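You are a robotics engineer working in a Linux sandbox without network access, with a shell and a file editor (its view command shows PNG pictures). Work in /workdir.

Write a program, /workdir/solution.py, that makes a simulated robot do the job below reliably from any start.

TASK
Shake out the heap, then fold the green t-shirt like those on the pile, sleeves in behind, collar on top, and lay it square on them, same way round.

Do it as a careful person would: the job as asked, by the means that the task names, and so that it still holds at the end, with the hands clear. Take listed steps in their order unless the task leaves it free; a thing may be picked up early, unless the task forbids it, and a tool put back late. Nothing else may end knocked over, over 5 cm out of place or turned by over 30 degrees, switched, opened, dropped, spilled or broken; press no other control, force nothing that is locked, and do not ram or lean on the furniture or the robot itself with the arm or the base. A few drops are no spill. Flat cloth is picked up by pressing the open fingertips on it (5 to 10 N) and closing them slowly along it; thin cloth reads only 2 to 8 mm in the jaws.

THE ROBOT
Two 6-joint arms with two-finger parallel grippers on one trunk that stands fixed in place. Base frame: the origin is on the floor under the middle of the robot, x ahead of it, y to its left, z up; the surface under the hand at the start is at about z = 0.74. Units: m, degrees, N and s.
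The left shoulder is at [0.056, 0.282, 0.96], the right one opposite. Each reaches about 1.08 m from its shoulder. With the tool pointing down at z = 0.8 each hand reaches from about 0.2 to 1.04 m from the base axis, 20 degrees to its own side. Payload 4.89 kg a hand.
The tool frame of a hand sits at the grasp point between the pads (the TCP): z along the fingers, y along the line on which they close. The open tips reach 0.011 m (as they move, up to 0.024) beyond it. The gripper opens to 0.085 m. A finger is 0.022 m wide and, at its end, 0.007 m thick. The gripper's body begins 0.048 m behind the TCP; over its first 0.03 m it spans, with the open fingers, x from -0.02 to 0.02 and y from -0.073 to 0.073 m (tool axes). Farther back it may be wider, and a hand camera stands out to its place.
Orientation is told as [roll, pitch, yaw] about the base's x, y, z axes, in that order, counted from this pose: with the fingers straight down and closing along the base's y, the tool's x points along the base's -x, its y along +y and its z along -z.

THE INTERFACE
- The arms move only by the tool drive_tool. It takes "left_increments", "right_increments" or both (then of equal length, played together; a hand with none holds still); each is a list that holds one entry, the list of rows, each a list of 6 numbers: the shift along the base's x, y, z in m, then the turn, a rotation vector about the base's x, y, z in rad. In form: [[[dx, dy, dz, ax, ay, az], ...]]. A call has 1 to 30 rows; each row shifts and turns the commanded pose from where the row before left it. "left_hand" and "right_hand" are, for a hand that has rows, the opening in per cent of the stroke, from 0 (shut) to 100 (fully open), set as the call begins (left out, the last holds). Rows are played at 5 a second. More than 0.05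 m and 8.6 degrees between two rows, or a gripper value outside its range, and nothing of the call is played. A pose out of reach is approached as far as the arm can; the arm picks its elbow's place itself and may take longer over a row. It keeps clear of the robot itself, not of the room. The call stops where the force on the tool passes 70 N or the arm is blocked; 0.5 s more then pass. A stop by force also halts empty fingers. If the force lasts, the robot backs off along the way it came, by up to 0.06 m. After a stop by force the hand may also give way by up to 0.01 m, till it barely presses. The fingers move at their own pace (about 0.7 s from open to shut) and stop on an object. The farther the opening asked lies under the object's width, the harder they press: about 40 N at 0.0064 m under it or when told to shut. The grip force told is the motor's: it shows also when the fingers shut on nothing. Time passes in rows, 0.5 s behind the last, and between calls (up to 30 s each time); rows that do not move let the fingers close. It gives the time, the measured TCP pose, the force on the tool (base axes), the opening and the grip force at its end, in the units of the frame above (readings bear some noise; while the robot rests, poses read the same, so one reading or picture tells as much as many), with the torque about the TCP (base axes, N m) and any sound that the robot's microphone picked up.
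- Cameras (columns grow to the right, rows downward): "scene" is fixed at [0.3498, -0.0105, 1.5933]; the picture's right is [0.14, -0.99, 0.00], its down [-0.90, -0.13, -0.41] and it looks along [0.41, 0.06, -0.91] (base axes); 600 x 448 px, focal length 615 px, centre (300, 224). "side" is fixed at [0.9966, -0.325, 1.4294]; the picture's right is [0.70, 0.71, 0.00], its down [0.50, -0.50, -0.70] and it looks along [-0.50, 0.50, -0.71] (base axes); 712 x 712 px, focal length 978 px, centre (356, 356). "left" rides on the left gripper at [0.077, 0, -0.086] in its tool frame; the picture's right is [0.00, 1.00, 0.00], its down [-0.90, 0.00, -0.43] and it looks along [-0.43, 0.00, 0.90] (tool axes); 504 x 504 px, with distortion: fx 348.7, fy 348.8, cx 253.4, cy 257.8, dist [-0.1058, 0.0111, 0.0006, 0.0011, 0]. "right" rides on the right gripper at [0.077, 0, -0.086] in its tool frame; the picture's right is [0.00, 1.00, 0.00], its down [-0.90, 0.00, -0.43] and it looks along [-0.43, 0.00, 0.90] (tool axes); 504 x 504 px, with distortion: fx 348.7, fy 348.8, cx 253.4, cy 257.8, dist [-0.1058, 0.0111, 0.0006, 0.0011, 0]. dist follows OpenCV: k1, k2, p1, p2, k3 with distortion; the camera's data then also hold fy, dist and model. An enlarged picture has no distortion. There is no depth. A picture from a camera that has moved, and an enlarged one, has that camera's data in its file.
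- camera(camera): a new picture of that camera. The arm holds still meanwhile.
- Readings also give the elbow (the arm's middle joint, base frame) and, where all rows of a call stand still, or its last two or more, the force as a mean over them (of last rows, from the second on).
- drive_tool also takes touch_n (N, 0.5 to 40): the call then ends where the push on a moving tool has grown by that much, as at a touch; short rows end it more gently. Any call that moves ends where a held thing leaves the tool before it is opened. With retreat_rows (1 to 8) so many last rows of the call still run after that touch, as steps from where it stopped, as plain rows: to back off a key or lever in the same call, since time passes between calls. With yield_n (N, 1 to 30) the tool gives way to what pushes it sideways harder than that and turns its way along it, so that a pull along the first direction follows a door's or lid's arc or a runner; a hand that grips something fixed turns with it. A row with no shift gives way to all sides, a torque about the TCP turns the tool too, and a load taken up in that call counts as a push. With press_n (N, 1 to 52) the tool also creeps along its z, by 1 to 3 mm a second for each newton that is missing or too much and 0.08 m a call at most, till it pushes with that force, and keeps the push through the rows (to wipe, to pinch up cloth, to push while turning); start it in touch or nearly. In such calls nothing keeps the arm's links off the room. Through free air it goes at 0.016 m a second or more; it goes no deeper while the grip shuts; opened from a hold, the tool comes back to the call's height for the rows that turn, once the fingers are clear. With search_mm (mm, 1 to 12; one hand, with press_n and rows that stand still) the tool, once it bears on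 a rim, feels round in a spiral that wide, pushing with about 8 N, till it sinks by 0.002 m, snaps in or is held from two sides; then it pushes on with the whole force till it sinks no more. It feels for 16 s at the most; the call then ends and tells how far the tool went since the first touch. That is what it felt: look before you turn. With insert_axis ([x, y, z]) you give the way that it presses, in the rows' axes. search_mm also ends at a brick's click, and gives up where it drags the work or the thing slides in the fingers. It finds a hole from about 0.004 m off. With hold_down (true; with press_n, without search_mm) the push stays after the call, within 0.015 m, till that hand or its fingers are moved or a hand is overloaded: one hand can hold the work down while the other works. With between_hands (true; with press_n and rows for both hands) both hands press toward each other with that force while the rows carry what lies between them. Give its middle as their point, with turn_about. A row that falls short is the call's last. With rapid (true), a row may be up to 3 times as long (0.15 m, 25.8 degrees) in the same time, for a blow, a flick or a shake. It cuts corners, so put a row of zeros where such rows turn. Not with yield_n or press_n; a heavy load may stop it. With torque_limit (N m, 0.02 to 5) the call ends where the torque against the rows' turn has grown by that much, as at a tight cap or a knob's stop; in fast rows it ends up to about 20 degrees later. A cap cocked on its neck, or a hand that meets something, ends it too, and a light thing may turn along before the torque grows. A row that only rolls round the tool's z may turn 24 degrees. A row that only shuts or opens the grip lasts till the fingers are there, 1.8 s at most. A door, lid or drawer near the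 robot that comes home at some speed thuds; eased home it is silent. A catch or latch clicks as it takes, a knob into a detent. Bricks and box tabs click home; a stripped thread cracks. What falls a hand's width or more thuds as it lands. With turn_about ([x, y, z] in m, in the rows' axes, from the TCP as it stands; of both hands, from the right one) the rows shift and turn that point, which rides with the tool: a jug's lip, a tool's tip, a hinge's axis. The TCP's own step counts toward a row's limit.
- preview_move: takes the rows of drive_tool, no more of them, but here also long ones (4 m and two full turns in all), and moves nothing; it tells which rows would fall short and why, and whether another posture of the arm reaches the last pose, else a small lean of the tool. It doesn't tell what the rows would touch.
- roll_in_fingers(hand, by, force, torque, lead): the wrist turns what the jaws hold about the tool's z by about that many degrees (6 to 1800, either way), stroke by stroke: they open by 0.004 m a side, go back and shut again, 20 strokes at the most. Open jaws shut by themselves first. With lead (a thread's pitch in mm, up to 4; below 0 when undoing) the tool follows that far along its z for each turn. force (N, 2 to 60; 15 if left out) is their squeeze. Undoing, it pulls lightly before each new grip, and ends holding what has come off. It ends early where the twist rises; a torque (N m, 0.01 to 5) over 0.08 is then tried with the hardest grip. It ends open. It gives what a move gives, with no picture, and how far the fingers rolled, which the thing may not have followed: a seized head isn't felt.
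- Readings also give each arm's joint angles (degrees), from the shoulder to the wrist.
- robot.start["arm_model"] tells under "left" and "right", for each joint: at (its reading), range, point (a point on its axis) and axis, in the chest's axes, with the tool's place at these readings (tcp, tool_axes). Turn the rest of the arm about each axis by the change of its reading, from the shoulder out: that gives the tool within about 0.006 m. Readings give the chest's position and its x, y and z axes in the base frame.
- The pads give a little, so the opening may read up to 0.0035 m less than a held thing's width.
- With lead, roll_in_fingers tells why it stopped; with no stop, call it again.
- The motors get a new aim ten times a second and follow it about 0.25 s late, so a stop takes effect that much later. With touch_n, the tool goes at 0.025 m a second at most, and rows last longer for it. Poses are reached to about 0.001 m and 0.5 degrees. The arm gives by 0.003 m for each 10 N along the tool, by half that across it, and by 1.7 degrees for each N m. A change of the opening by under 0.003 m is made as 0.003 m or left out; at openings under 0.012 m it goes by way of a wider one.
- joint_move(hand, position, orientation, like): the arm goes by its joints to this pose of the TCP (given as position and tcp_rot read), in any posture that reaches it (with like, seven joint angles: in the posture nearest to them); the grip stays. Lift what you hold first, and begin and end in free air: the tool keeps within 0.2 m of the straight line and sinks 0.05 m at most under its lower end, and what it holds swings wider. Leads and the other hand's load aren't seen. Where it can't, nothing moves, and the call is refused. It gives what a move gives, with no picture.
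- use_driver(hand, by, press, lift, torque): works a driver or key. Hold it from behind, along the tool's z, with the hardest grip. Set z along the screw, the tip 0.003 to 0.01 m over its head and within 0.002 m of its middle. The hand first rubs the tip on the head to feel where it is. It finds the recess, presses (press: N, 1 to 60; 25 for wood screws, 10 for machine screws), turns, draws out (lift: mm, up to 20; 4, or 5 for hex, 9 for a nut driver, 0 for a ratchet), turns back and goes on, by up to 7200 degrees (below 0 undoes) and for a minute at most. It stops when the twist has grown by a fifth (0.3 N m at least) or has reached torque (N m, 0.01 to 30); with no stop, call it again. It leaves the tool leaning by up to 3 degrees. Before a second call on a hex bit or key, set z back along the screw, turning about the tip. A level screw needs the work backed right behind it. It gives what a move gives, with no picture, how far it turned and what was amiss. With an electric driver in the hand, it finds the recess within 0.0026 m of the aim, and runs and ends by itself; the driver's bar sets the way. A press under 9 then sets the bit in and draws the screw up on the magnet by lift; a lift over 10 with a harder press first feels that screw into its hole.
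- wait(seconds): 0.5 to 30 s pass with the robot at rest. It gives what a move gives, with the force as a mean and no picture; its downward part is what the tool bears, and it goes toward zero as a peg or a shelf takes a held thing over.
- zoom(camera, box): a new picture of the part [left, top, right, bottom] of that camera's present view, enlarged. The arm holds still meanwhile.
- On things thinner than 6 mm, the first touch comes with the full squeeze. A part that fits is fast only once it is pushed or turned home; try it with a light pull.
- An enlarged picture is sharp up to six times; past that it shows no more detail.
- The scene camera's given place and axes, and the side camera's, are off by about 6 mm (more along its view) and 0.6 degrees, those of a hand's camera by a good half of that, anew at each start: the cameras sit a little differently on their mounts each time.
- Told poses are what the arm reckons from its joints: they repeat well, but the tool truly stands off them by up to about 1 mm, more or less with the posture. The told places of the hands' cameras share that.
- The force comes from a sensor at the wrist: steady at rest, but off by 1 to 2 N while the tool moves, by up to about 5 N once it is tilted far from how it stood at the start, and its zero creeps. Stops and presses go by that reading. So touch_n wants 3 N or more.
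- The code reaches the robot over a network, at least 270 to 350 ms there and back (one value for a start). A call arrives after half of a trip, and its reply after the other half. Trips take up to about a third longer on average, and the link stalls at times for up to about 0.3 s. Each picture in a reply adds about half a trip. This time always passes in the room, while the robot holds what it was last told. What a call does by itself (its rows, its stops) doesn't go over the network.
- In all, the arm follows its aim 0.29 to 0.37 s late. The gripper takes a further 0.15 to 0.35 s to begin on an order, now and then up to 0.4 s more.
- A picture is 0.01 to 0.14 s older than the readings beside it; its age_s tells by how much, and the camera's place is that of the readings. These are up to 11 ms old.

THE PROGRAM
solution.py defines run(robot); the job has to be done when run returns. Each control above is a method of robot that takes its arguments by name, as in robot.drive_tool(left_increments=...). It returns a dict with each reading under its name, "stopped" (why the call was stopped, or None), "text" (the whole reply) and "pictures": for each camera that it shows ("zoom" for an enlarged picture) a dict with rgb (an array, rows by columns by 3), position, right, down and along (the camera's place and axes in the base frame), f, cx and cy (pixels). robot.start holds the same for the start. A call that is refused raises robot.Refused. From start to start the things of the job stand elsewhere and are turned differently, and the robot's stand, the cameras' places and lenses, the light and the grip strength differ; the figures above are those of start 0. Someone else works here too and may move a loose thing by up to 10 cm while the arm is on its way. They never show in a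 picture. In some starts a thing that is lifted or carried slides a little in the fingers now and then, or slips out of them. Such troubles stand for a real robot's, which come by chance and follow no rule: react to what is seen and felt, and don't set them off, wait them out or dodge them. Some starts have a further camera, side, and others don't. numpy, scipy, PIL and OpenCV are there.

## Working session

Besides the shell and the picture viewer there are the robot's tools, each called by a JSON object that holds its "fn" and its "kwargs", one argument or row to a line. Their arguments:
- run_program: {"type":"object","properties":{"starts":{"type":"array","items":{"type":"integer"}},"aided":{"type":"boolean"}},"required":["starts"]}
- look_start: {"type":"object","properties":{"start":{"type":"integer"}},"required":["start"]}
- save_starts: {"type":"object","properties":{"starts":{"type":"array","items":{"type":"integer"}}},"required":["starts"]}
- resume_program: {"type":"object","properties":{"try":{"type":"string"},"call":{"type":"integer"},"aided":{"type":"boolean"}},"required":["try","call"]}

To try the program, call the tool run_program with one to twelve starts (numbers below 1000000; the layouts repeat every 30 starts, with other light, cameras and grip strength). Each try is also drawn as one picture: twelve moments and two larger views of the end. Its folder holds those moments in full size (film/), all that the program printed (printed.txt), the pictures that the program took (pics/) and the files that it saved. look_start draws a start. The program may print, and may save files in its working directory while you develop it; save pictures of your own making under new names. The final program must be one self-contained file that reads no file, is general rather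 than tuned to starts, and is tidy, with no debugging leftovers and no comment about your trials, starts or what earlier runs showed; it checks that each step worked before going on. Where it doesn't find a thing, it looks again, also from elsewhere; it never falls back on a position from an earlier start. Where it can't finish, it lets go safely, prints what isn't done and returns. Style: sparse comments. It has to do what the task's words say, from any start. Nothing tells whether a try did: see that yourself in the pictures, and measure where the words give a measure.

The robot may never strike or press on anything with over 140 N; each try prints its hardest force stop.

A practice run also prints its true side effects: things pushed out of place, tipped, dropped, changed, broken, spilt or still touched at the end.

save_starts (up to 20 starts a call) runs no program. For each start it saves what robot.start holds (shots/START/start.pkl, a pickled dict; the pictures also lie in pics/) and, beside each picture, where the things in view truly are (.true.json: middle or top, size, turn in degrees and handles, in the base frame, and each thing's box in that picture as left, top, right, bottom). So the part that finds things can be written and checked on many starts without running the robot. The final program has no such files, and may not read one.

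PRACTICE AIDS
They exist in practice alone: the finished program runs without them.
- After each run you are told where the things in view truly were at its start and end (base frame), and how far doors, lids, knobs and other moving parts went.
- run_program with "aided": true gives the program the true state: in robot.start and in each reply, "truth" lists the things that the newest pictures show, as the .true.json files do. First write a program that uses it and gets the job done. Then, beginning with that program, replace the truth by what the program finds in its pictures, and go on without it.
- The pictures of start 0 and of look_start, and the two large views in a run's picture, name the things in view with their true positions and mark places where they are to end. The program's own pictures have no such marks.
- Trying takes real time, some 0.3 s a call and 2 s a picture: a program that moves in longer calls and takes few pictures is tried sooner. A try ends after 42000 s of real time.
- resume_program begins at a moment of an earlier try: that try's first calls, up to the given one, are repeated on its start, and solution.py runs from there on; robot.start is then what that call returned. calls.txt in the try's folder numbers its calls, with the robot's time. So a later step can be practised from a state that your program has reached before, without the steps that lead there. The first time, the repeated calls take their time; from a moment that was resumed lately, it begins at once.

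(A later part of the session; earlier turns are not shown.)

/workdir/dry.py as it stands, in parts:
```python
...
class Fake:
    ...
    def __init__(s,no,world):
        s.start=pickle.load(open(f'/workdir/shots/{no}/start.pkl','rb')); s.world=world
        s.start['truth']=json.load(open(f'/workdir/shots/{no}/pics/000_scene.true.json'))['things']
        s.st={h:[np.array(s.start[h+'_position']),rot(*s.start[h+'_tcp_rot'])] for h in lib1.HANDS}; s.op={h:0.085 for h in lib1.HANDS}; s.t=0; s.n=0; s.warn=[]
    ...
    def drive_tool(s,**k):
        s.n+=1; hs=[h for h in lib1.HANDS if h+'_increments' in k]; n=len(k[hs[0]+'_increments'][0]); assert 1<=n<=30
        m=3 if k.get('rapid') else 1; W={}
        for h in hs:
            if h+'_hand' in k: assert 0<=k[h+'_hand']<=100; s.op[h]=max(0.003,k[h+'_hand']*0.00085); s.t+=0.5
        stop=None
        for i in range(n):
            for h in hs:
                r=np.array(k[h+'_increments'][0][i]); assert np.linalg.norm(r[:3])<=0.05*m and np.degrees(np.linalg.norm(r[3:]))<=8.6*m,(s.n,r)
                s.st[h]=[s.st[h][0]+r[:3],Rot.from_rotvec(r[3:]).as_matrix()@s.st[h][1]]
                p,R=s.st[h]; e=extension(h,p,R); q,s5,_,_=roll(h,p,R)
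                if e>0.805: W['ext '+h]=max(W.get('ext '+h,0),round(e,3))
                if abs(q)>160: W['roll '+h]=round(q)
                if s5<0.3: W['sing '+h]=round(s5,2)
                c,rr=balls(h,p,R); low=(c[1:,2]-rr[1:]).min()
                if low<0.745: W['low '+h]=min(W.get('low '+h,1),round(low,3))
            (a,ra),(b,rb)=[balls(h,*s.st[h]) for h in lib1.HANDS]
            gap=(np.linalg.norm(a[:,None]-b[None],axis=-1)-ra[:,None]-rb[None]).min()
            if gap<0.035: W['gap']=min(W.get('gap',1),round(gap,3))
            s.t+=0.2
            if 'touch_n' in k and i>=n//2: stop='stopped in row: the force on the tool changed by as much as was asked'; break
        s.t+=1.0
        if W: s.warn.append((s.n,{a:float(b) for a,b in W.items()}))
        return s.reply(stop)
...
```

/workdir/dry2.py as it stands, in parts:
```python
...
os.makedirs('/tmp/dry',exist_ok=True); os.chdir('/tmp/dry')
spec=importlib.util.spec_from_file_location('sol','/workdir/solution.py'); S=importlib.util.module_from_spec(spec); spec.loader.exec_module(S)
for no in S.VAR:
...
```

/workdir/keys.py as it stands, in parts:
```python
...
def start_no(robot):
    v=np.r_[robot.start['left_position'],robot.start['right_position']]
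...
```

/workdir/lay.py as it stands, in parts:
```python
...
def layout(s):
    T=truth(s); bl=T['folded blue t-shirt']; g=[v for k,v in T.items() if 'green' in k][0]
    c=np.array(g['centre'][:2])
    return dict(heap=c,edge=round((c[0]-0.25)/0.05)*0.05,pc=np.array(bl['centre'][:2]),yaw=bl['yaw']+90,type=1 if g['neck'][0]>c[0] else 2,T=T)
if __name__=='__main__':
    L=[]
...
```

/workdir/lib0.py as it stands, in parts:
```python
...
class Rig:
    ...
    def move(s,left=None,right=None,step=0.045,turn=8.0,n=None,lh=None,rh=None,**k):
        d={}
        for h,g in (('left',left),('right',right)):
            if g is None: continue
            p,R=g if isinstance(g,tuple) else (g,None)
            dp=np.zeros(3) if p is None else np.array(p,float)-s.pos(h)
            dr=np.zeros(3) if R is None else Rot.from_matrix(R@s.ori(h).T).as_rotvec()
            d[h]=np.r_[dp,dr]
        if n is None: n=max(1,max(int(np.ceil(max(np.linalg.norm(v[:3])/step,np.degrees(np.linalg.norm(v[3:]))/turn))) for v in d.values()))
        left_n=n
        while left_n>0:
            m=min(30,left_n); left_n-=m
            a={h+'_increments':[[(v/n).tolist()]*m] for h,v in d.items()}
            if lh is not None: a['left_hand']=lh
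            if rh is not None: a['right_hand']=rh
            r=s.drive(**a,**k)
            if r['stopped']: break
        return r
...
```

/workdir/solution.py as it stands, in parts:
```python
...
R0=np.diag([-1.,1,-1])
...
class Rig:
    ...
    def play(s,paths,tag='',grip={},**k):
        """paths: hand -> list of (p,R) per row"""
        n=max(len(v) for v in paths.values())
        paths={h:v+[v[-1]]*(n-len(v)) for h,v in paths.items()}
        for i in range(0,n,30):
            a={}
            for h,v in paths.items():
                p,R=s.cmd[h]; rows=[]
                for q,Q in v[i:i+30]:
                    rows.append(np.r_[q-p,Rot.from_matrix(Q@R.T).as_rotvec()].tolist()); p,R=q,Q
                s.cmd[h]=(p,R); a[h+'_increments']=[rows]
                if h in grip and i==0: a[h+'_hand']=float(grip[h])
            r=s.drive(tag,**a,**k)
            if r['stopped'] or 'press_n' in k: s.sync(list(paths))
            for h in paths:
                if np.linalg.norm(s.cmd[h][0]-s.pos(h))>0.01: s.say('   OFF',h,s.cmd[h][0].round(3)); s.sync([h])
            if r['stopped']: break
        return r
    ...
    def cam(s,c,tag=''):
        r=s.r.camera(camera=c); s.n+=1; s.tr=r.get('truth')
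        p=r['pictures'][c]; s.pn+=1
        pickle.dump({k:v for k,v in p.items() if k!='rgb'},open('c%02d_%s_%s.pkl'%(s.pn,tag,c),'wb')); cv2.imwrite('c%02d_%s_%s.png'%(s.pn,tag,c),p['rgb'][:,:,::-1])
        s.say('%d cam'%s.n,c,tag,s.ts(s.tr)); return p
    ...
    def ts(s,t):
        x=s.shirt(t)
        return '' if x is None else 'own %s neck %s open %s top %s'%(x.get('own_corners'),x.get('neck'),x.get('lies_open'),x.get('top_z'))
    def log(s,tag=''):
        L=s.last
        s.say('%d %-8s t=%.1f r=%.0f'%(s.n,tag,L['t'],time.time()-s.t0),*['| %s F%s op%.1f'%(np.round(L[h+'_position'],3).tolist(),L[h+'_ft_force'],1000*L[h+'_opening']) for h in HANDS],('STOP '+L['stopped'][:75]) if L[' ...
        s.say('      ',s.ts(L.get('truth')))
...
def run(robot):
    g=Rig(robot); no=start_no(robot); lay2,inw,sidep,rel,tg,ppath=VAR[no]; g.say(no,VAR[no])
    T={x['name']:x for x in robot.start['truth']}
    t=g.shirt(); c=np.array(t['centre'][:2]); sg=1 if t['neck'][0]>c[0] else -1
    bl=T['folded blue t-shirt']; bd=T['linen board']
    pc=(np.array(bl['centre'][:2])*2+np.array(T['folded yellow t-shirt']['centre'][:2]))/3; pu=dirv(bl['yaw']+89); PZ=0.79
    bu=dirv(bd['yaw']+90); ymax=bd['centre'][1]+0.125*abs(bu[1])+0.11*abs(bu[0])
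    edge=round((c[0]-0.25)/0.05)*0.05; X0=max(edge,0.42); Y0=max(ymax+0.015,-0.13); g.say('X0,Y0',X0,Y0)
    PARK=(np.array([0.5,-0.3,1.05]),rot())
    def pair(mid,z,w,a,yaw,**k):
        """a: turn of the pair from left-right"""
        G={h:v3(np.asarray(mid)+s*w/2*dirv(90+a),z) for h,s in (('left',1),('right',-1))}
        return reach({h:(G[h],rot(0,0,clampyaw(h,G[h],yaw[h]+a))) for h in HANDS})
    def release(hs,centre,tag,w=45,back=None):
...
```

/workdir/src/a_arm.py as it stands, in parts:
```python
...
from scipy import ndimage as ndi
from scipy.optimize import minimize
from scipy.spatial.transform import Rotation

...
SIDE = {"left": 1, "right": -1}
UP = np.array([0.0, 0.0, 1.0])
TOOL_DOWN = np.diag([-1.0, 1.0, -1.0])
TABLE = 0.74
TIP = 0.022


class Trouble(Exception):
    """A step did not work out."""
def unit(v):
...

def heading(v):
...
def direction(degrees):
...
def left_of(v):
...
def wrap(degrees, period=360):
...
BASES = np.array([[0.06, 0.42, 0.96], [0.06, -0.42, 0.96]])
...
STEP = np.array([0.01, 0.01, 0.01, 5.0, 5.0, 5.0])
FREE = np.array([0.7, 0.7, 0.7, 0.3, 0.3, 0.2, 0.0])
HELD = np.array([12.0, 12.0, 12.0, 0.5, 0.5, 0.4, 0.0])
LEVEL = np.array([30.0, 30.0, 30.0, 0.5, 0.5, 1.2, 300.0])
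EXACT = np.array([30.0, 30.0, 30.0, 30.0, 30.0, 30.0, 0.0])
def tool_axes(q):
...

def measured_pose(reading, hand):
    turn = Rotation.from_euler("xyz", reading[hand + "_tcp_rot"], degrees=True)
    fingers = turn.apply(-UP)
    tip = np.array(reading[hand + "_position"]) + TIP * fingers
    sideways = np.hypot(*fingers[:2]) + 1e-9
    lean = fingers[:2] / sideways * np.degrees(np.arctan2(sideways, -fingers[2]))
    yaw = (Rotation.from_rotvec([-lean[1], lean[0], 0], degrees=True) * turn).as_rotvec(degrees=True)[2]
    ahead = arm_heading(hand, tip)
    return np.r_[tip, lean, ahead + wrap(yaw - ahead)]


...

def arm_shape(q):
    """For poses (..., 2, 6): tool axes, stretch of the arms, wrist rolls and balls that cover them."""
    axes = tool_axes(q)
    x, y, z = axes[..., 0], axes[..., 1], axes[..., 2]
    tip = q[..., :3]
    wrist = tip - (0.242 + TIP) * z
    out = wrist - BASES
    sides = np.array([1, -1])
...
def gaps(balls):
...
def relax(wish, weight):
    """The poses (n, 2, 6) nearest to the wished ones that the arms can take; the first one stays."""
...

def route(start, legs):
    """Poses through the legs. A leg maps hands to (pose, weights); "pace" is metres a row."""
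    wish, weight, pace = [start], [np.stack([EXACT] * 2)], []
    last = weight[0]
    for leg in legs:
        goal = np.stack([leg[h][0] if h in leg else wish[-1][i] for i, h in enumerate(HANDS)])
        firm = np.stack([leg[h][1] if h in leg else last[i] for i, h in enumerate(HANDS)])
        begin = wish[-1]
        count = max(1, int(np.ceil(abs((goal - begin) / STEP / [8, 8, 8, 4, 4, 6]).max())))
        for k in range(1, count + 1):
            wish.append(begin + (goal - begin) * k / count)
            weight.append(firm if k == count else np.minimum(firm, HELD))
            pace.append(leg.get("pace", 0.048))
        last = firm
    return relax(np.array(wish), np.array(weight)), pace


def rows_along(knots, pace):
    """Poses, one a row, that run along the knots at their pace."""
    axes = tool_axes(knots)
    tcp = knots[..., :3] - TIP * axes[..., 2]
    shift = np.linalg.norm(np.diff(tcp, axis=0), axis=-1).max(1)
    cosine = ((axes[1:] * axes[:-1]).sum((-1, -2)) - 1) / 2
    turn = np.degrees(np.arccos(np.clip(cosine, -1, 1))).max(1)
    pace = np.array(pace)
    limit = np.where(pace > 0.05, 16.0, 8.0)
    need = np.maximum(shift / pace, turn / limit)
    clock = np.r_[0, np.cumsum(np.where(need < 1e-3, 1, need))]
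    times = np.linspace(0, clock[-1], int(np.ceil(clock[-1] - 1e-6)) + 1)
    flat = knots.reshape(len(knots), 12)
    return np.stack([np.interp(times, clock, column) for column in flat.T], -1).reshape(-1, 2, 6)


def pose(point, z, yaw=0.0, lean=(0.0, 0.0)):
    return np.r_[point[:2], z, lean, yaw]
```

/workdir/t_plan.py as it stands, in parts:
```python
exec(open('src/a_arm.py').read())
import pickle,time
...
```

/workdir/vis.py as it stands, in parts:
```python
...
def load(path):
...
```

View /workdir/pics/v.png

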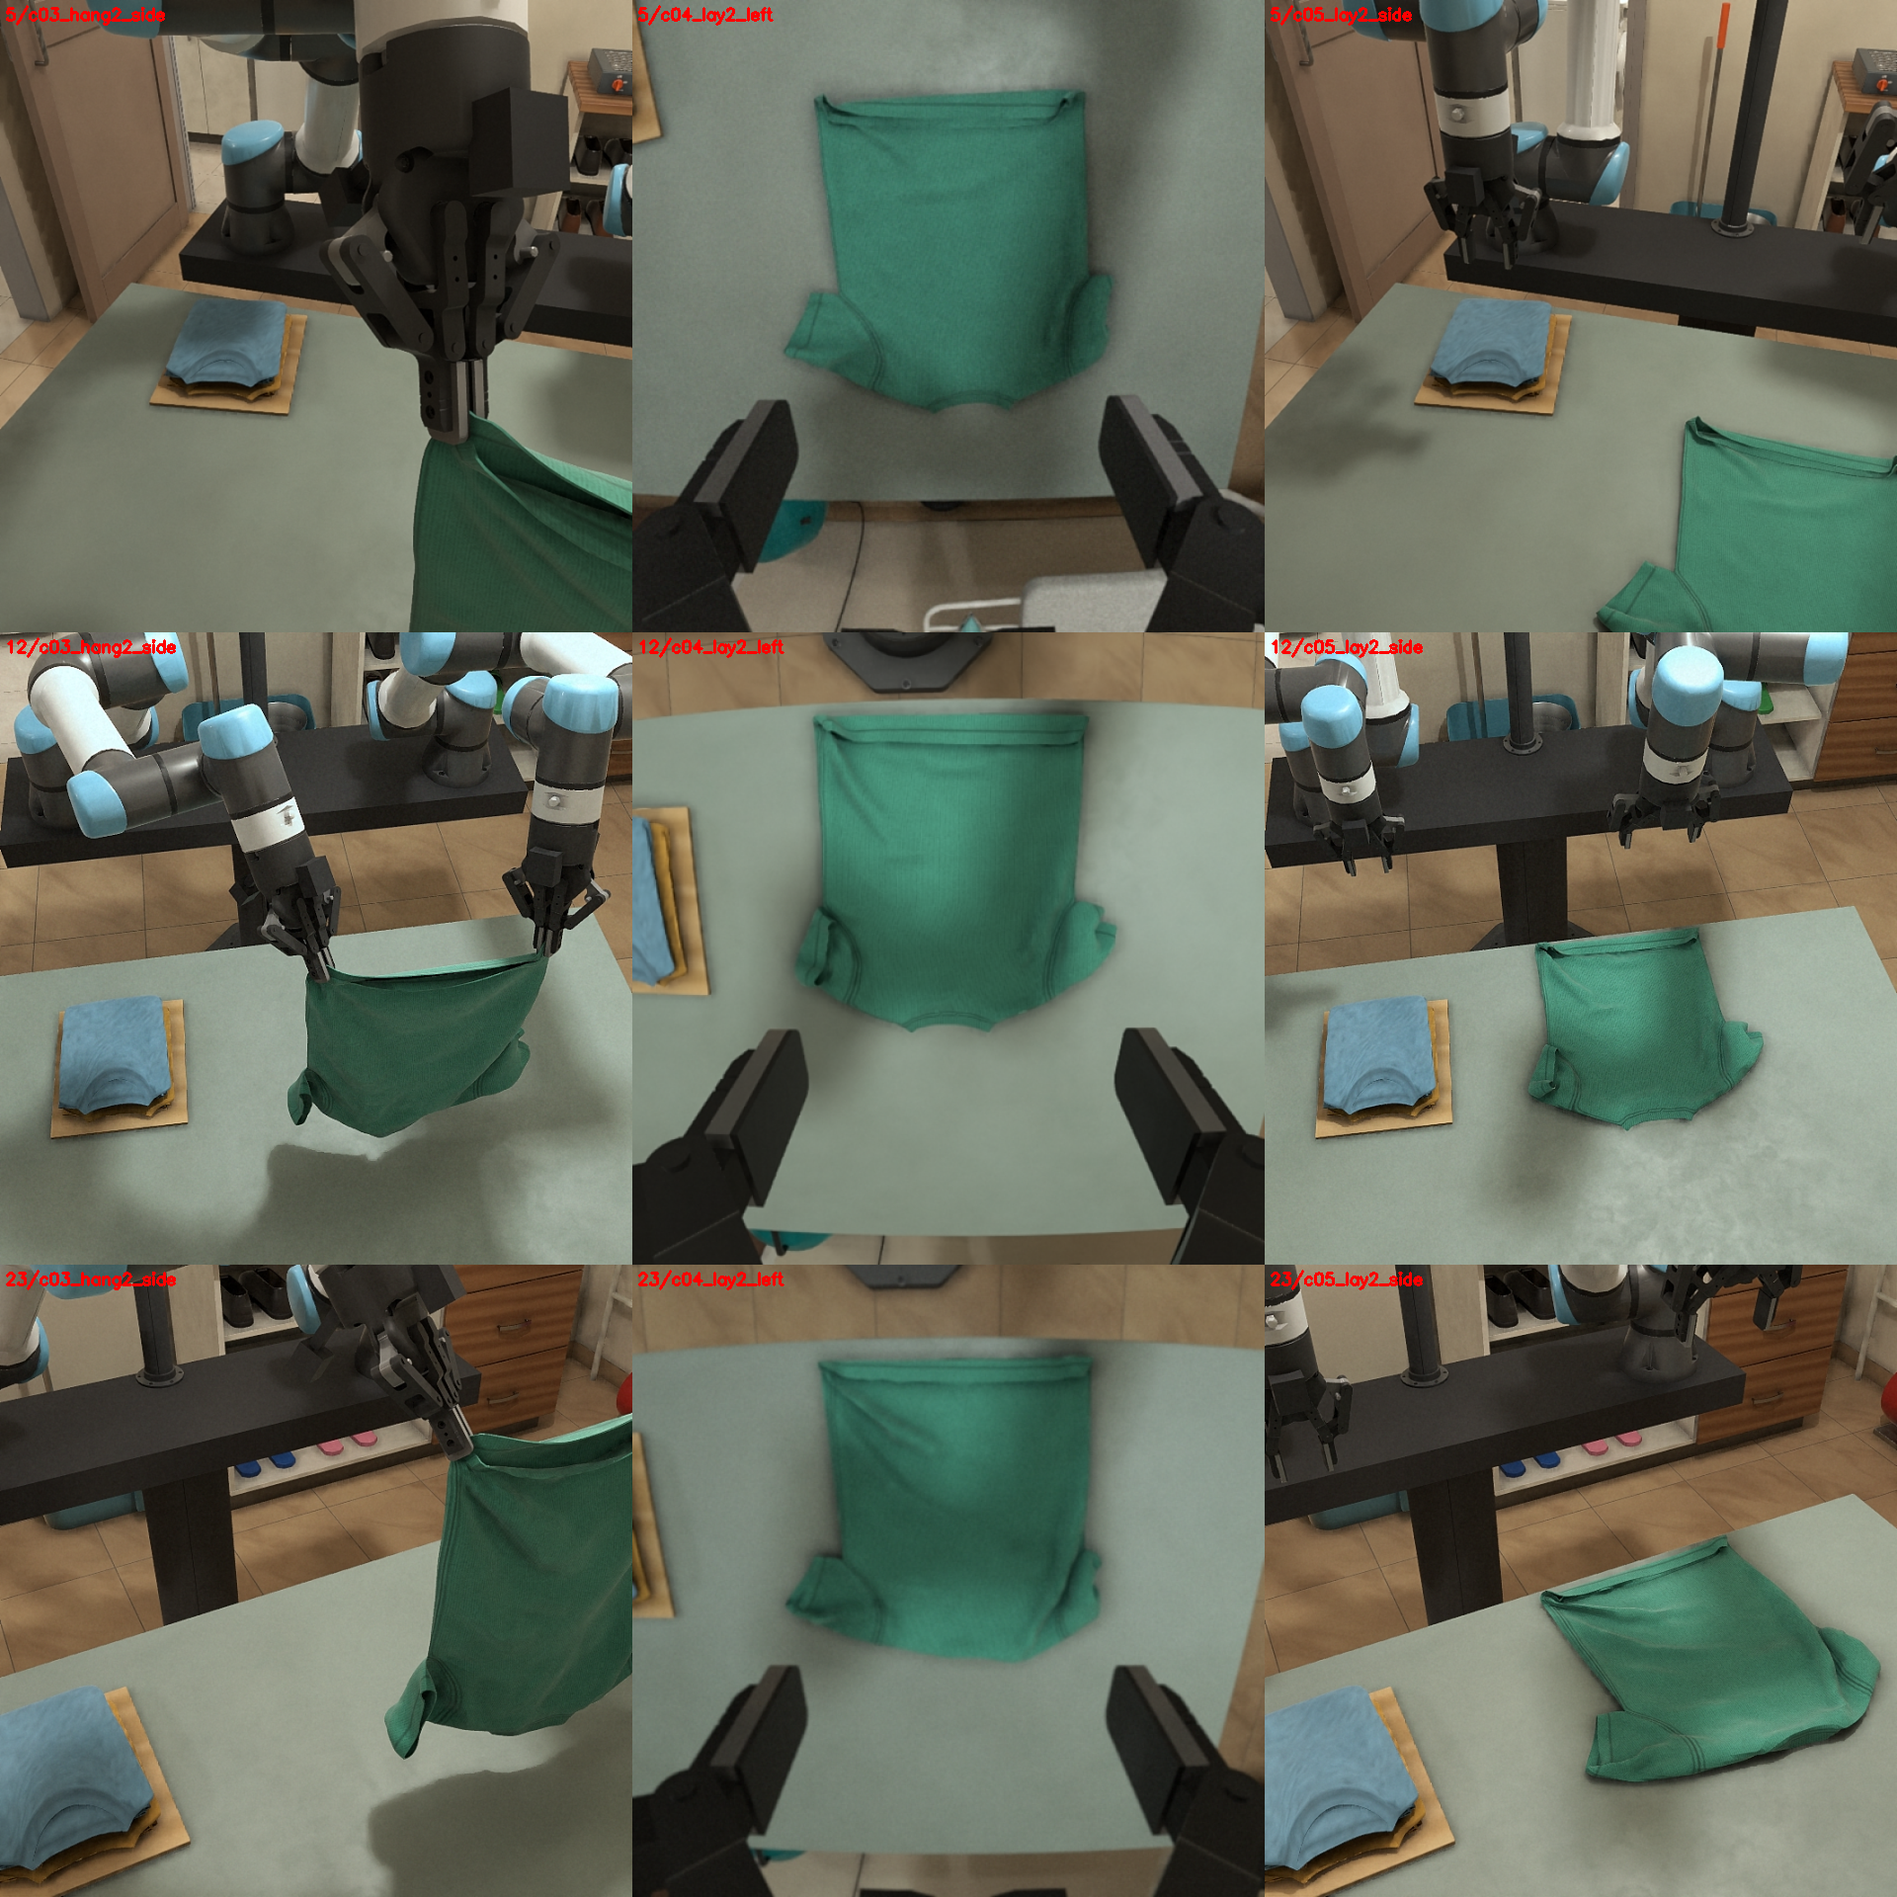

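```bash
cd /workdir; python3 - <<'E'
s=open('src/a_arm.py').read()
a=s.index('def route(start'); 
s=s[:a]+'''def route(start, legs):
    """Poses through the legs, and each stretch's pace (m a row) and least number of rows.

    A leg maps hands to (pose, weights) and may give its "pace" or "rows".
    """
    wish, weight, timing = [start], [np.stack([EXACT] * 2)], []
    firm = np.stack([HELD] * 2)
    for leg in legs:
        begin = wish[-1]
        goal = np.stack([leg[h][0] if h in leg else begin[i] for i, h in enumerate(HANDS)])
        loose = firm
        firm = np.stack([leg[h][1] if h in leg else firm[i] for i, h in enumerate(HANDS)])
        count = max(1, int(np.ceil(abs((goal - begin) / STEP / [8, 8, 8, 4, 4, 6]).max())))
        for k in range(1, count + 1):
            wish.append(begin + (goal - begin) * k / count)
            weight.append(firm if k == count else np.minimum(firm, loose))
            timing.append((leg.get("pace", FAST if "rows" in leg else 0.047), leg.get("rows", 0) / count))
    return relax(np.array(wish), np.array(weight)), np.array(timing)


def steps_between(poses):
    """The TCPs' shifts and turns from pose to pose."""
    axes = tool_axes(poses)
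    turns = axes[1:] @ axes[:-1].swapaxes(-1, -2)
    turns = Rotation.from_matrix(turns.reshape(-1, 3, 3)).as_rotvec().reshape(-1, 2, 3)
    return np.concatenate([np.diff(poses[..., :3] - TIP * axes[..., 2], axis=0), turns], -1)


def rows_along(knots, timing):
    """Poses, one a row, that run along the knots."""
    steps = steps_between(knots)
    shift = np.linalg.norm(steps[..., :3], axis=-1).max(1)
    turn = np.degrees(np.linalg.norm(steps[..., 3:], axis=-1)).max(1)
    pace, least = timing.T
    need = np.max([shift / pace, turn / np.where(pace > 0.05, 15.0, 7.8), least + 1e-6], axis=0)
    clock = np.r_[0, np.cumsum(need)]
    times = np.linspace(0, clock[-1], max(1, int(np.ceil(clock[-1] - 0.01))) + 1)
    flat = knots.reshape(len(knots), 12)
    return np.stack([np.interp(times, clock, column) for column in flat.T], -1).reshape(-1, 2, 6)


def pose(point, z, yaw=0.0, lean=(0.0, 0.0)):
    return np.r_[point[:2], z, lean, yaw]


def raised(q, height):
    return q + np.r_[0, 0, height, 0, 0, 0]


class Arms:
    def __init__(self, robot):
        self.robot = robot
        self.note(robot.start)

    def note(self, reading):
        self.reading = reading
        self.poses = np.stack([measured_pose(reading, h) for h in HANDS])
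        self.at = dict(zip(HANDS, self.poses))

    def opening(self, hand):
        return self.reading[hand + "_opening"]

    def play(self, poses, jaws, **options):
        """Runs through the poses; jaws maps hands to openings in m."""
        rows = steps_between(poses)
        used = [h for i, h in enumerate(HANDS) if h in jaws or abs(rows[:, i].cumsum(0)).max() > 5e-4] or HANDS
        if np.linalg.norm(rows[..., :3], axis=-1).max() > 0.0495 or np.linalg.norm(rows[..., 3:], axis=-1).max() > 0.149:
            options["rapid"] = True
        for first in range(0, len(rows), 30):
            call = {h + "_increments": [rows[first:first + 30, HANDS.index(h)].tolist()] for h in used}
            if first == 0:
                call.update({h + "_hand": min(100.0, w / 0.00085) for h, w in jaws.items()})
            self.note(self.robot.drive_tool(**call, **options))
            if self.reading["stopped"]:
                break
        return self.reading["stopped"]

    def move(self, *legs, jaws=None):
        knots, timing = route(self.poses, legs)
        poses = rows_along(knots, timing)
        _, stretch, _, _, balls = arm_shape(poses)
        clearance = gaps(balls).min((-1, -2))
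        if stretch.max() > 0.812 or clearance.min() < min(0.025, clearance[0] - 0.005):
            raise Trouble("the arms cannot take that way")
        stopped = self.play(poses, jaws or {})
        if stopped:
            raise Trouble(stopped)
        if np.linalg.norm(self.poses[:, :3] - poses[-1, :, :3], axis=-1).max() > 0.02:
            raise Trouble("a hand fell short of its aim")

    def nudge(self, shifts, rows, rest=0, jaws=None, **options):
        """Shifts hands in a straight line, for moves that end by touch or that press."""
        shift = np.array([np.r_[shifts.get(h, np.zeros(3)), 0, 0, 0] for h in HANDS])
        parts = np.minimum(1, np.arange(rows + rest + 1) / rows)
        return self.play(self.poses + parts[:, None, None] * shift, jaws or {}, **options)

    def picture(self, camera):
        return self.robot.camera(camera=camera)["pictures"][camera]
'''
s=s.replace("TIP = 0.022\n","TIP = 0.022\nFAST = 0.12\n").replace("from scipy.optimize import minimize\n","")
open('src/a_arm.py','w').write(s)
E
cat > src/z_dev.py <<'E'
import inspect, pickle, time
exec(KEYS_SRC)
class Spy:
    def __init__(s,r): s.r=r; s.start=r.start; s.Refused=r.Refused; s.f=open('log.txt','w'); s.n=0; s.pn=0; s.t0=time.time(); s.truth=r.start.get('truth')
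    def say(s,*a): print(*a,file=s.f,flush=True)
    def tag(s):
        f=inspect.currentframe().f_back.f_back; out=[]
        while f and f.f_code.co_name not in ('run','main_run'):
            if f.f_code.co_name not in ('play','move','nudge','picture','<listcomp>','<dictcomp>'): out.append(f.f_code.co_name)
            f=f.f_back
        return '.'.join(out[::-1])
    def shirt(s):
        for x in s.truth or []:
            if 'green' in x['name']: return x
    def ts(s):
        x=s.shirt()
        return '' if x is None else '\n      own %s neck %s open %s top %s'%(x.get('own_corners'),x.get('neck'),x.get('lies_open'),x.get('top_z'))
    def drive_tool(s,**k):
        L=s.r.drive_tool(**k); s.n+=1; s.truth=L.get('truth'); extra=[l for l in L['text'].split('\n') if 'short' in l or 'sound' in l or 'heard' in l]
        n=len((k.get('left_increments') or k.get('right_increments'))[0])
        s.say('%d %s n=%d t=%.1f r=%.0f'%(s.n,s.tag(),n,L['t'],time.time()-s.t0),*['| %s F%s op%.1f'%(measured_pose(L,h).round(3)[:3].tolist()+measured_pose(L,h)[3:].round().astype(int).tolist(),L[h+'_ft_force'],1000*L[h+'_opening']) for h in HANDS],('STOP '+L['stopped'][:110]) if L['stopped'] else '',*extra,s.ts())
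        return L
    def camera(s,camera):
        r=s.r.camera(camera=camera); s.n+=1; s.pn+=1; s.truth=r.get('truth'); p=r['pictures'][camera]; t=getattr(s,'label',None) or s.tag().split('.')[0]
        name='c%02d_%s_%s'%(s.pn,t,camera); d={k:v for k,v in p.items() if k!='rgb'}; d['truth']=s.truth
        pickle.dump(d,open(name+'.pkl','wb')); cv2.imwrite(name+'.png',p['rgb'][:,:,::-1])
        s.say('%d cam'%s.n,name,s.ts()); return r
main_run=run
def run(robot):
    global SPY
    SPY=Spy(robot); SPY.no=start_no(robot)
    try: main_run(SPY)
    except Exception:
        import traceback; SPY.say(traceback.format_exc())
        if getattr(robot,'fake',False): raise
E
cat > src/b_exp.py <<'E'


# ---- Seeing ----

CELL = 0.002
GRID = np.stack(np.meshgrid(np.arange(0.1, 1.3, CELL), np.arange(-0.7, 0.8, CELL), indexing="ij"), -1)


def project(camera, points):
    d = points - np.asarray(camera["position"])
    depth = d @ np.asarray(camera["along"])
    depth = np.where(depth > 1e-3, depth, np.nan)
    x, y = d @ np.asarray(camera["right"]) / depth, d @ np.asarray(camera["down"]) / depth
    if "dist" in camera:
        k1, k2, p1, p2, k3 = camera["dist"]
        r2 = x * x + y * y
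        gain = np.where(r2 < 1.6, 1 + r2 * (k1 + r2 * (k2 + r2 * k3)), np.nan)
        x, y = x * gain + 2 * p1 * x * y + p2 * (r2 + 2 * x * x), y * gain + p1 * (r2 + 2 * y * y) + 2 * p2 * x * y
    return np.stack([camera["cx"] + camera["f"] * x, camera["cy"] + camera.get("fy", camera["f"]) * y], -1)


def top_view(camera, z):
    points = np.concatenate([GRID, np.full(GRID.shape[:2] + (1,), z)], -1)
    pixels = np.nan_to_num(project(camera, points), nan=-10).astype(np.float32)
    smooth = cv2.GaussianBlur(np.ascontiguousarray(camera["rgb"]), (0, 0), 0.7)
    return cv2.remap(smooth, pixels[..., 0], pixels[..., 1], cv2.INTER_LINEAR).astype(np.float32)


def green_points(camera, z, near):
    r, g, b = np.moveaxis(top_view(camera, z), -1, 0)
    mask = ndi.binary_opening(((g - r) / (g + r + 8) > 0.16) & (g > 1.03 * b) & (g > 25))
    labels, n = ndi.label(mask)
    weight = np.exp(-((GRID - near) ** 2).sum(-1) / 0.08)
    best = 1 + np.argmax(ndi.sum(weight, labels, np.arange(1, n + 1)))
    return GRID[ndi.binary_fill_holes(labels == best)]


def edges(pts, origin, u, ls):
    l, v = (pts - origin) @ u, (pts - origin) @ left_of(u)
    out = []
    for a in ls:
        k = abs(l - a) < 0.004
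        if k.sum() > 5:
            out.append((a, v[k].max(), v[k].min()))
    return np.array(out)


def body_frame(pts, u, what):
    """origin on the hem, direction to the collar and length; what: 0 for the middle line, 1 left edge, -1 right edge"""
    origin = pts.mean(0)
    for _ in range(3):
        l, v = (pts - origin) @ u, (pts - origin) @ left_of(u)
        l0, l1 = np.percentile(l[abs(v) < 0.07], 0.5), np.percentile(l, 99.9)
        if what == 0:
            e = edges(pts, origin, u, np.r_[l0 + np.arange(0.05, 0.21, 0.02), [l1 - 0.02] * 3])
            k, c = np.polyfit(e[:, 0], e[:, 1:].mean(1), 1)
        elif what == 2:
            e = edges(pts, origin, u, np.arange(l0 + 0.05, l1 - 0.05, 0.02))
            k, c = np.polyfit(e[:, 0], e[:, 1:].mean(1), 1)
        else:
            e = edges(pts, origin, u, np.arange(l0 + 0.04, l1 - 0.04, 0.02))
            k, c = np.polyfit(e[:, 0], e[:, 1 if what > 0 else 2], 1)
            c -= what * 0.0945
        mid = (l0 + l1) / 2
        origin = origin + mid * u + (c + k * mid) * left_of(u)
        u = unit(u + k * left_of(u))
    return origin - (l1 - l0) / 2 * u, u, l1 - l0


# ---- Handling ----

PARK = {"left": pose([0.5, 0.42], 1.05), "right": pose([0.5, -0.33], 1.05)}


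def closing_yaw(closing, near):
    return near + wrap(heading(closing) - 90 - near, 180)


def pair(mid, z, width, turn, yaws, lean=(0, 0), **timing):
    return {h: (pose(np.asarray(mid) + SIDE[h] * width / 2 * direction(90 + turn), z, yaws[h] + turn, lean), HELD)
            for h in HANDS} | timing


def pinch(arms, wishes, width, inward=None, high=0.1, force=7):
    hover = {h: (raised(q, high), FREE * [8, 8, 8, 1, 1, 1, 1]) for h, q in wishes.items()}
    over = {h: (raised(q, high + 0.04), FREE) for h, q in wishes.items()}
    solved = dict(zip(HANDS, route(arms.poses, [over, hover, {h: (q, LEVEL) for h, q in wishes.items()}])[0][-1]))
    final = {}
    for h in wishes:
        q = solved[h].copy()
        tilt = np.hypot(*q[3:5])
        q[:2] += 0.006 * q[3:5] / max(tilt, 10)
        q[2] += 0.011 * np.sin(np.radians(tilt))
        final[h] = q
    arms.move({h: (raised(q, high), FREE) for h, q in final.items()} | {"pace": FAST},
              {h: (raised(q, 0.03), LEVEL) for h, q in final.items()} | {"pace": 0.06},
              {h: (raised(q, 0.008), LEVEL) for h, q in final.items()} | {"rows": 2}, jaws={h: width for h in wishes})
    for h in wishes:
        SPY.say("   aim", h, final[h].round(3), "off", (arms.at[h] - final[h]).round(4)[:3])
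    arms.nudge({h: np.r_[final[h][:2] - arms.at[h][:2], -0.004] for h in wishes}, 2, 1, press_n=force)
    shut = {h: 0 for h in wishes}
    if inward is None:
        arms.nudge({}, 1, jaws=shut, press_n=force)
    else:
        arms.nudge({h: np.r_[inward[h], 0] for h in wishes}, 4, 1, jaws=shut, press_n=force)
    if max(arms.opening(h) for h in wishes) > 0.015:
        arms.nudge({}, 1, jaws=shut, press_n=force)


def look_pose(hand, centre, z=1.22):
    return pose([min(centre[0] - 0.05, 0.8), centre[1]], z, 0, (-10 + max(0, centre[0] - 0.76) * 110, 0))


def let_go(arms, width, centre, label, back=0.0, hand="left"):
    out = {h: (raised(arms.at[h], 0.02 if back else 0.07) - np.r_[back * tool_axes(arms.at[h])[:, 2], 0, 0, 0], HELD) for h in HANDS}
    up = {h: (raised(out[h][0], 0.1), FREE * [3, 3, 3, 1, 1, 1, 1]) for h in HANDS}
    other = HANDS[hand == "left"]
    arms.move({"rows": 3}, out | {"pace": 0.05}, up | {"pace": FAST}, jaws={h: width for h in HANDS})
    arms.move({hand: (look_pose(hand, centre), FREE), other: (PARK[other], FREE), "pace": FAST}, jaws={hand: 0.085})
    SPY.label = label
    picture = arms.picture(hand)
    if "side" in arms.robot.start["pictures"]:
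        arms.picture("side")
    return picture


def snap(arms, label):
    SPY.label = label
    arms.picture("side" if "side" in arms.robot.start["pictures"] else "scene")


# hem width, lay, tuck width, tuck height, tuck tilt, last width, last inset, last tilt
VAR = {11: (.028, .085, .030, .17, 35, .030, .018, 50), 16: (.038, .06, .040, .17, 0, .040, .026, 30),
       1: (.038, .085, .040, .17, 35, .040, .018, 50), 3: (.028, .06, .030, .13, 35, .040, .018, 30),
       23: (.028, .06, .040, .17, 35, .030, .026, 50), 8: (.038, .085, .030, .17, 0, .040, .018, 50),
       2: (.038, 0, .030, .17, 35, .050, .018, 50), 0: (.028, 0, .040, .13, 35, .030, .018, 30),
       12: (.038, 0, .030, .20, 35, .040, .018, 50), 5: (.028, 0, .024, .17, 20, .040, .012, 50),
       21: (.038, .06, .030, .17, 20, .040, .026, 50), 9: (.028, .04, .040, .20, 20, .050, .018, 30)}


def run(robot):
    arms = Arms(robot)
    hemw, swing, tuckw, tuckh, tuckt, lastw, inset, lastt = VAR.get(SPY.no, VAR[12])
    SPY.say(SPY.no, VAR.get(SPY.no))
    T = {x["name"]: x for x in robot.start["truth"]}
    t = SPY.shirt(); c = np.array(t["centre"][:2]); sg = 1 if t["neck"][0] > c[0] else -1
    edge = round((c[0] - 0.25) / 0.05) * 0.05
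    arms.move({"left": (pose([0.6, 0.16], 1.27, 0, (-12, 0)), FREE), "right": (pose([0.56, -0.28], 1.27, 0, (-12, 0)), FREE), "pace": FAST})
    SPY.label = "survey"
    for h in HANDS:
        arms.picture(h); T.update({x["name"]: x for x in SPY.truth or []})
    bl, bd = T["folded blue t-shirt"], T["linen board"]
    pc = (np.array(bl["centre"][:2]) * 2 + np.array(T["folded yellow t-shirt"]["centre"][:2])) / 3; pu = direction(bl["yaw"] + 89); PZ = 0.79
    bu = direction(bd["yaw"] + 90); ymax = bd["centre"][1] + 0.125 * abs(bu[1]) + 0.11 * abs(bu[0]); xmax = bd["centre"][0] + 0.135
    arms.move({"left": (pose(c + [-0.02, 0.02], 1.12, 0, (-14, 0)), FREE), "right": (pose(pc + [-0.02, 0], 1.1, 0, (-14, 0)), FREE), "pace": FAST})
    SPY.label = "close"
    for h in HANDS:
        arms.picture(h)
    t = SPY.shirt(); c = np.array(t["centre"][:2]) if t else c

    # cuffs
    W = lambda x, y: c + sg * (np.array([x, y]) - [0.703, 0.079])
    ga = (W(0.749, -0.028), (0.0, 1)); gb = (W(0.640, 0.173), (-1, 1))
    G = {"right": ga, "left": gb} if sg > 0 else {"right": gb, "left": ga}
    pinch(arms, {h: pose(G[h][0], TABLE + 0.003, closing_yaw(G[h][1], 10)) for h in HANDS}, 0.042, high=0.16)
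    a0 = heading(G["left"][0] - G["right"][0]) - 90; yaws = {h: arms.at[h][5] - a0 for h in HANDS}
    xm = max(edge + 0.18, 0.68); ym = max(ymax + 0.05, 0.0); mid = np.array([min(xm, 0.7), ym + 0.05])
    arms.move({h: (raised(arms.at[h], 0.1), HELD) for h in HANDS}, pair((c + mid) / 2, 1.0, 0.32, a0 / 2, yaws, pace=0.07), pair(mid, 1.12, 0.42, -10, yaws, pace=0.07))
    arms.nudge({h: SIDE[h] * 0.05 * np.r_[direction(80), 0] for h in HANDS}, 5, touch_n=3.5)
    w = np.linalg.norm(arms.at["left"][:3] - arms.at["right"][:3]) - 0.012; SPY.say("width", w)
    A = -90 - (10 if edge > 0.52 else 0); d = direction(A + 180); start = np.array([xm, ym + (0.03 if A < -90 else 0)])
    shake = [pair(mid, 1.19, w, -10, yaws, rows=1), {"rows": 1}, pair(mid, 1.09, w - 0.05, -10, yaws, rows=1), {"rows": 1}] * 2
    arms.move(*shake, *[pair(mid + (start - mid) * k / 5, 1.09, w - 0.008 * k, -10 + (A + 10) * k / 5, yaws, rows=1.6) for k in range(1, 6)])
    arms.move(*[pair(start + s * d, z, w - 0.04, A, yaws) for s, z in ((0.01, 1.04), (0.11, 0.94), (0.22, 0.84), (0.31, 0.765))])
    let_go(arms, 0.045, start + 0.17 * d, "lay1")

    # hem
    t = SPY.shirt(); H = np.array(t["own_corners"])[:2, :2]; M = H.mean(0); u = unit(np.array(t["neck"][:2]) - M)
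    e = unit(H[0] - H[1]); u = left_of(e) * np.sign(left_of(e) @ u)
    C = {"left": H[0], "right": H[1]}; a0 = wrap(heading(e) - 90); SPY.say("a0", a0)
    gather = hemw / 2 - 0.003
    pinch(arms, {h: pose(C[h] - SIDE[h] * (hemw / 2 - 0.002) * e + 0.006 * u, TABLE + 0.003, a0) for h in HANDS}, hemw,
          inward={h: -SIDE[h] * e * gather for h in HANDS})
    w = np.linalg.norm(arms.at["left"][:3] - arms.at["right"][:3]); SPY.say("width", w)
    yaws = {h: arms.at[h][5] - a0 for h in HANDS}; m0 = (arms.at["left"][:2] + arms.at["right"][:2]) / 2
    xh = max(edge + 0.02, 0.48); yc = max(ymax + (0.2 if xmax < xh + 0.28 else 0.24), 0.0)
    xfar = min(0.06 + np.sqrt(1.01 ** 2 - (yc - w / 2 + 0.42) ** 2), xh + (0.36 if swing else 0.45)); SPY.say("xh yc xfar", xh, yc, xfar)
    lean = (35, 0); m1 = m0 + 0.08 * u; m2 = np.array([xfar - 3 * swing, yc])
    legs = [pair(m0 + 0.02 * u, 0.84, w, a0, yaws), pair(m1, 1.0, w, a0 * 0.85, yaws, pace=0.07)]
    legs += [pair(m1 + (m2 - m1) * k / 4, min(1.19, 1.05 + 0.08 * k), w, a0 * 0.85 * (1 - k / 4), yaws, np.array(lean) * k / 4, pace=0.07) for k in range(1, 5)]
    arms.move(*legs, {"rows": 3})
    snap(arms, "hang2")
    at = lambda x, z, **k: pair([x, yc], z, w, 0, yaws, (min(35, 25 + 60 * (z - 0.76)), 0), **k)
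    if swing:
        arms.move(at(xfar, 1.19, rows=3), at(xfar, 1.165, rows=1), at(xfar - 0.03, 1.08, rows=1), at(xfar - 0.1, 0.99, rows=1),
                  at(xh + 0.12, 0.86, pace=0.07), at(xh + 0.03, 0.775, pace=0.045), at(xh, 0.757, pace=0.03))
    else:
        arms.move(at(xfar - 0.005, 1.14), at(xfar - 0.06, 1.11), at(xh + 0.25, 0.99), at(xh + 0.03, 0.775), at(xh, 0.757, pace=0.03))
    centre = np.array([xh + 0.21, yc])
    pic = let_go(arms, 0.04, centre, "lay2", back=0.03)

    # sides
    u = np.array([1.0, 0])
    for s in (1, -1):
        pts = green_points(pic, 0.746, centre)
        O, u, L = body_frame(pts, u, 0 if s > 0 else 1); v = left_of(u) * s
        l, vv = (pts - O) @ u, (pts - O) @ v; k = abs(vv - 0.097) < 0.012
        la, lb = np.percentile(l[k], [0.3, 99.7]); SPY.say("side", s, O.round(3), heading(u), L, la, lb)
        la = max(la + 0.008, (edge + 0.012 - (O + 0.097 * v)[0]) / u[0])
        pinch(arms, {"left": pose(O + (lb - 0.014) * u + 0.097 * v, TABLE + 0.003, heading(u)),
                     "right": pose(O + la * u + 0.097 * v, TABLE + 0.003, heading(u))}, tuckw)
        Q = {h: arms.at[h].copy() for h in HANDS}
        def tuck(inward, z, tilt, **k):
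            return {h: (np.r_[Q[h][:2] - inward * v, TABLE + z, Q[h][3:5] - tilt * v, Q[h][5]], HELD) for h in HANDS} | k
        top = tuckh
        arms.move(tuck(0.02, 0.05, 0), tuck(top * 0.75, top, 0), {"rows": 1})
        snap(arms, "up%d" % s)
        arms.move(tuck(top * 0.75 - 0.03, top - 0.02, tuckt * 0.3, pace=0.035), tuck(0.04, 0.055, tuckt * 0.85, pace=0.035), tuck(-0.003, 0.012 + tuckt * 0.0002, tuckt, pace=0.02))
        snap(arms, "dn%d" % s)
        centre = O + L / 2 * u
        pic = let_go(arms, 0.028, centre, "fold%d" % s, back=0.035)

    # onto the pile
    pts = green_points(pic, 0.752, centre)
    O, u, L = body_frame(pts, u, 2); v = left_of(u); F = O + (L - 0.229 - 0.002) * u
    _, vl, vr = edges(pts, F, u, [0.0])[0]; SPY.say("strip", O.round(3), heading(u), L, vl, vr)
    spot = {"left": F + (vl - inset) * v, "right": F + (vr + inset) * v}
    pinch(arms, {h: pose(spot[h], TABLE + 0.007, heading(u) - 90 * SIDE[h], -SIDE[h] * 8 * v) for h in HANDS}, lastw, force=8)
    a0 = heading(u); a1 = heading(pu)
    m0 = (arms.at["left"][:2] + arms.at["right"][:2]) / 2; w = np.linalg.norm(arms.at["left"][:3] - arms.at["right"][:3])
    yaws = {h: arms.at[h][5] - a0 for h in HANDS}
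    near = pc - 0.1145 * pu; end = 0.016
    reach = max(s for s in np.arange(0.1, 0.262, 0.005) if np.linalg.norm(near + s * pu + w / 2 * left_of(pu) - BASES[0, :2]) < 1.04); SPY.say("reach", reach)
    def carry(m, z, a, tilt, **k):
        leg = pair(m, z, w, a, yaws, tilt * direction(a), **k)
        for h in HANDS:
            leg[h][0][3:5] -= SIDE[h] * 8 * direction(a + 90)
        return leg
    S = near + reach * pu
    arms.move(carry(m0 + 0.01 * u, 0.80, a0, 0), carry(m0 + 0.05 * u, 0.95, a0, 0), carry(m0 + 0.04 * u, 1.04, a0, 10), carry(S, PZ + 0.245, a1, 25), {"rows": 2})
    snap(arms, "hang")
    arms.move(carry(S - 0.005 * pu, PZ + 0.205, a1, 25, pace=0.03), carry(near + min(reach - 0.04, 0.20) * pu, PZ + 0.18, a1, 25, pace=0.03),
              carry(near + 0.05 * pu, PZ + 0.05, a1, lastt * 0.9, pace=0.035), carry(near + end * pu, PZ + 0.024, a1, lastt, pace=0.02))
    snap(arms, "place")
    let_go(arms, 0.03, pc + [0.03, 0], "end", back=0.04, hand="right")
    arms.move({"right": (pose(pc + [-0.02, 0], 1.05, 0, (-14, 0)), FREE), "pace": FAST})
    SPY.label = "top"; arms.picture("right")
    arms.move({"right": (pose(pc + [-0.2, 0], 0.93, 0, (25, 0)), FREE), "pace": FAST})
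    SPY.label = "low"; arms.picture("right")
E
cat > build.sh <<'E'
#!/bin/bash
# build.sh parts... : dev build with logging
{ for p in "$@"; do cat src/$p.py; done; echo; python3 -c "print('KEYS_SRC='+repr(open('keys.py').read()))"; cat src/z_dev.py; } > solution.py
E
chmod +x build.sh; ./build.sh a_arm b_exp
cat > dry3.py <<'E'
"""kinematic dry run with a scripted cloth"""
import sys,pickle,os,numpy as np,cv2,time
from scipy.spatial.transform import Rotation as Rot
import lay
NS={}; exec(open('/workdir/solution.py').read(),NS)
HANDS=NS['HANDS']; R0=NS['TOOL_DOWN']; dirv=lay.dirv
class Fake:
    fake=True
    class Refused(Exception): pass
    def __init__(s,no):
        s.start=pickle.load(open(f'/workdir/shots/{no}/start.pkl','rb')); s.T=s.L['T'] if hasattr(s,'L') else None
    def setup(s,no,L):
        s.L=L; s.start['truth']=[dict(x) for x in L['T'].values()]
        s.st={h:[np.array(s.start[h+'_position']),Rot.from_euler('xyz',s.start[h+'_tcp_rot'],degrees=True).as_matrix()@R0] for h in HANDS}; s.op={h:0.085 for h in HANDS}; s.t=0; s.n=0; s.warn=[]; s.rel=[]; s.pts=None
    def reply(s,stopped=None):
        r={'t':s.t,'stopped':stopped,'text':'','pictures':{},'truth':s.start['truth']}
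        for h,(p,R) in s.st.items():
            r[h+'_position']=p.tolist(); r[h+'_tcp_rot']=Rot.from_matrix(R@R0.T).as_euler('xyz',degrees=True).tolist(); r[h+'_ft_force']=[0,0,0]; r[h+'_opening']=s.op[h]
        return r
    def q(s): r=s.reply(); return np.stack([NS['measured_pose'](r,h) for h in HANDS])
    def drive_tool(s,**k):
        s.n+=1; hs=[h for h in HANDS if h+'_increments' in k]; n=len(k[hs[0]+'_increments'][0]); assert 1<=n<=30
        m=3 if k.get('rapid') else 1; assert not(k.get('rapid') and 'press_n' in k)
        if k.get('left_hand',0)>0 and s.op['left']<0.005: s.released(s.q())
        for h in hs:
            if h+'_hand' in k: assert 0<=k[h+'_hand']<=100; s.op[h]=max(0.003,k[h+'_hand']*0.00085)
        stop=None; Q=[]
        for i in range(n):
            for h in hs:
                r=np.array(k[h+'_increments'][0][i]); assert np.linalg.norm(r[:3])<=0.05*m and np.degrees(np.linalg.norm(r[3:]))<=8.6*m,(s.n,r)
                s.st[h]=[s.st[h][0]+r[:3],Rot.from_rotvec(r[3:]).as_matrix()@s.st[h][1]]
            Q.append(s.q()); s.t+=0.2
            if 'touch_n' in k and i>=n//2: stop='stopped in row: the force on the tool changed by as much as was asked'; break
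        Q=np.array(Q); ax,st,roll,bend,b=NS['arm_shape'](Q); W={}
        g=NS['gaps'](b).min(); low=(b[...,1:,2]-NS['BALLS'][1:]).min()
        if st.max()>0.8: W['ext']=st.max(0).round(3).tolist()
        if abs(roll).max()>165: W['roll']=abs(roll).max(0).round().tolist()
        if bend.min()<0.35: W['bend']=round(bend.min(),2)
        if g<0.04: W['gap']=round(g,3)
        if low<0.745: W['low']=round(low,3)
        if Q[...,2].min()<0.74: W['tip']=round(Q[...,2].min(),3)
        if W: s.warn.append((s.n,W))
        s.t+=1.0
        return s.reply(stop)
    def released(s,q):
        s.rel.append(q); g=[x for x in s.start['truth'] if 'green' in x['name']][0]; k=len(s.rel)
        m=q[:,:2].mean(0); e=q[0,:2]-q[1,:2]; e/=np.linalg.norm(e); u=np.array([e[1],-e[0]])
        if k==1:
            M=m+0.30*u; sg=1 if s.L['type']==1 else -1
            g['own_corners']=[np.r_[M+sg*0.155*e,0.74].tolist(),np.r_[M-sg*0.155*e,0.74].tolist()]*2; g['neck']=np.r_[m,0.74].tolist()
        if k==2: s.O,s.u=m-0.01*u,u
        if k>=2:
            l,v=[a.ravel() for a in np.meshgrid(np.arange(0,0.41,0.002),np.arange(-0.25,0.25,0.002))]
            ok=((abs(v)<0.152)|((l>0.27)&(abs(v)<0.24)))&(l<0.41-0.35*np.maximum(0,abs(v)-0.055))
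            if k>=3: ok&=v<0.0945
            if k>=4: ok&=v>-0.0945
            s.pts=s.O+l[ok,None]*s.u+v[ok,None]*np.array([-s.u[1],s.u[0]])
    def camera(s,camera):
        s.n+=1; s.t+=0.4; r=s.reply(); r['pictures']={camera:dict(s.start['pictures'][camera])}; return r
if __name__=='__main__':
    for no in [int(a) for a in sys.argv[1:]] or range(30):
        os.chdir('/workdir'); f=Fake(no); f.setup(no,lay.layout(no)); os.makedirs(f'/tmp/dry/{no}',exist_ok=True); os.chdir(f'/tmp/dry/{no}')
        NS['green_points']=lambda *a:f.pts; t=time.process_time()
        try: NS['run'](f); err=''
        except NS['Trouble'] as e: err='TROUBLE %s at %d'%(e,f.n)
        print(no,'t %.0f cpu %.1f'%(f.t,time.process_time()-t),err,f.warn)
E
python3 dry3.py
```

```text
0 t 100 cpu 1.4  []
1 t 102 cpu 1.7  []
2 t 101 cpu 1.4  []
3 t 101 cpu 1.6  []
4 t 102 cpu 1.5  []
5 t 89 cpu 1.3 TROUBLE the arms cannot take that way at 54 []
6 t 90 cpu 1.3 TROUBLE the arms cannot take that way at 54 []
7 t 102 cpu 1.4  []
8 t 101 cpu 1.5  [(20, {'gap': np.float64(0.039)})]
9 t 101 cpu 1.3  []
10 t 102 cpu 1.5  []
11 t 102 cpu 1.6  []
12 t 102 cpu 1.5  []
13 t 102 cpu 1.5  []
14 t 102 cpu 1.5  []
15 t 102 cpu 1.4  []
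16 t 102 cpu 1.6  []
17 t 102 cpu 1.5  [(20, {'gap': np.float64(0.039)})]
18 t 102 cpu 1.6  []
19 t 90 cpu 1.2 TROUBLE the arms cannot take that way at 54 []
20 t 102 cpu 1.6  [(20, {'gap': np.float64(0.039)})]
21 t 102 cpu 1.6  [(20, {'gap': np.float64(0.039)})]
22 t 102 cpu 1.4  []
23 t 101 cpu 1.5  []
24 t 90 cpu 1.2 TROUBLE the arms cannot take that way at 54 []
25 t 102 cpu 1.4  []
26 t 102 cpu 1.5  []
27 t 102 cpu 1.4  []
28 t 102 cpu 1.5  []
29 t 102 cpu 1.4  []
```

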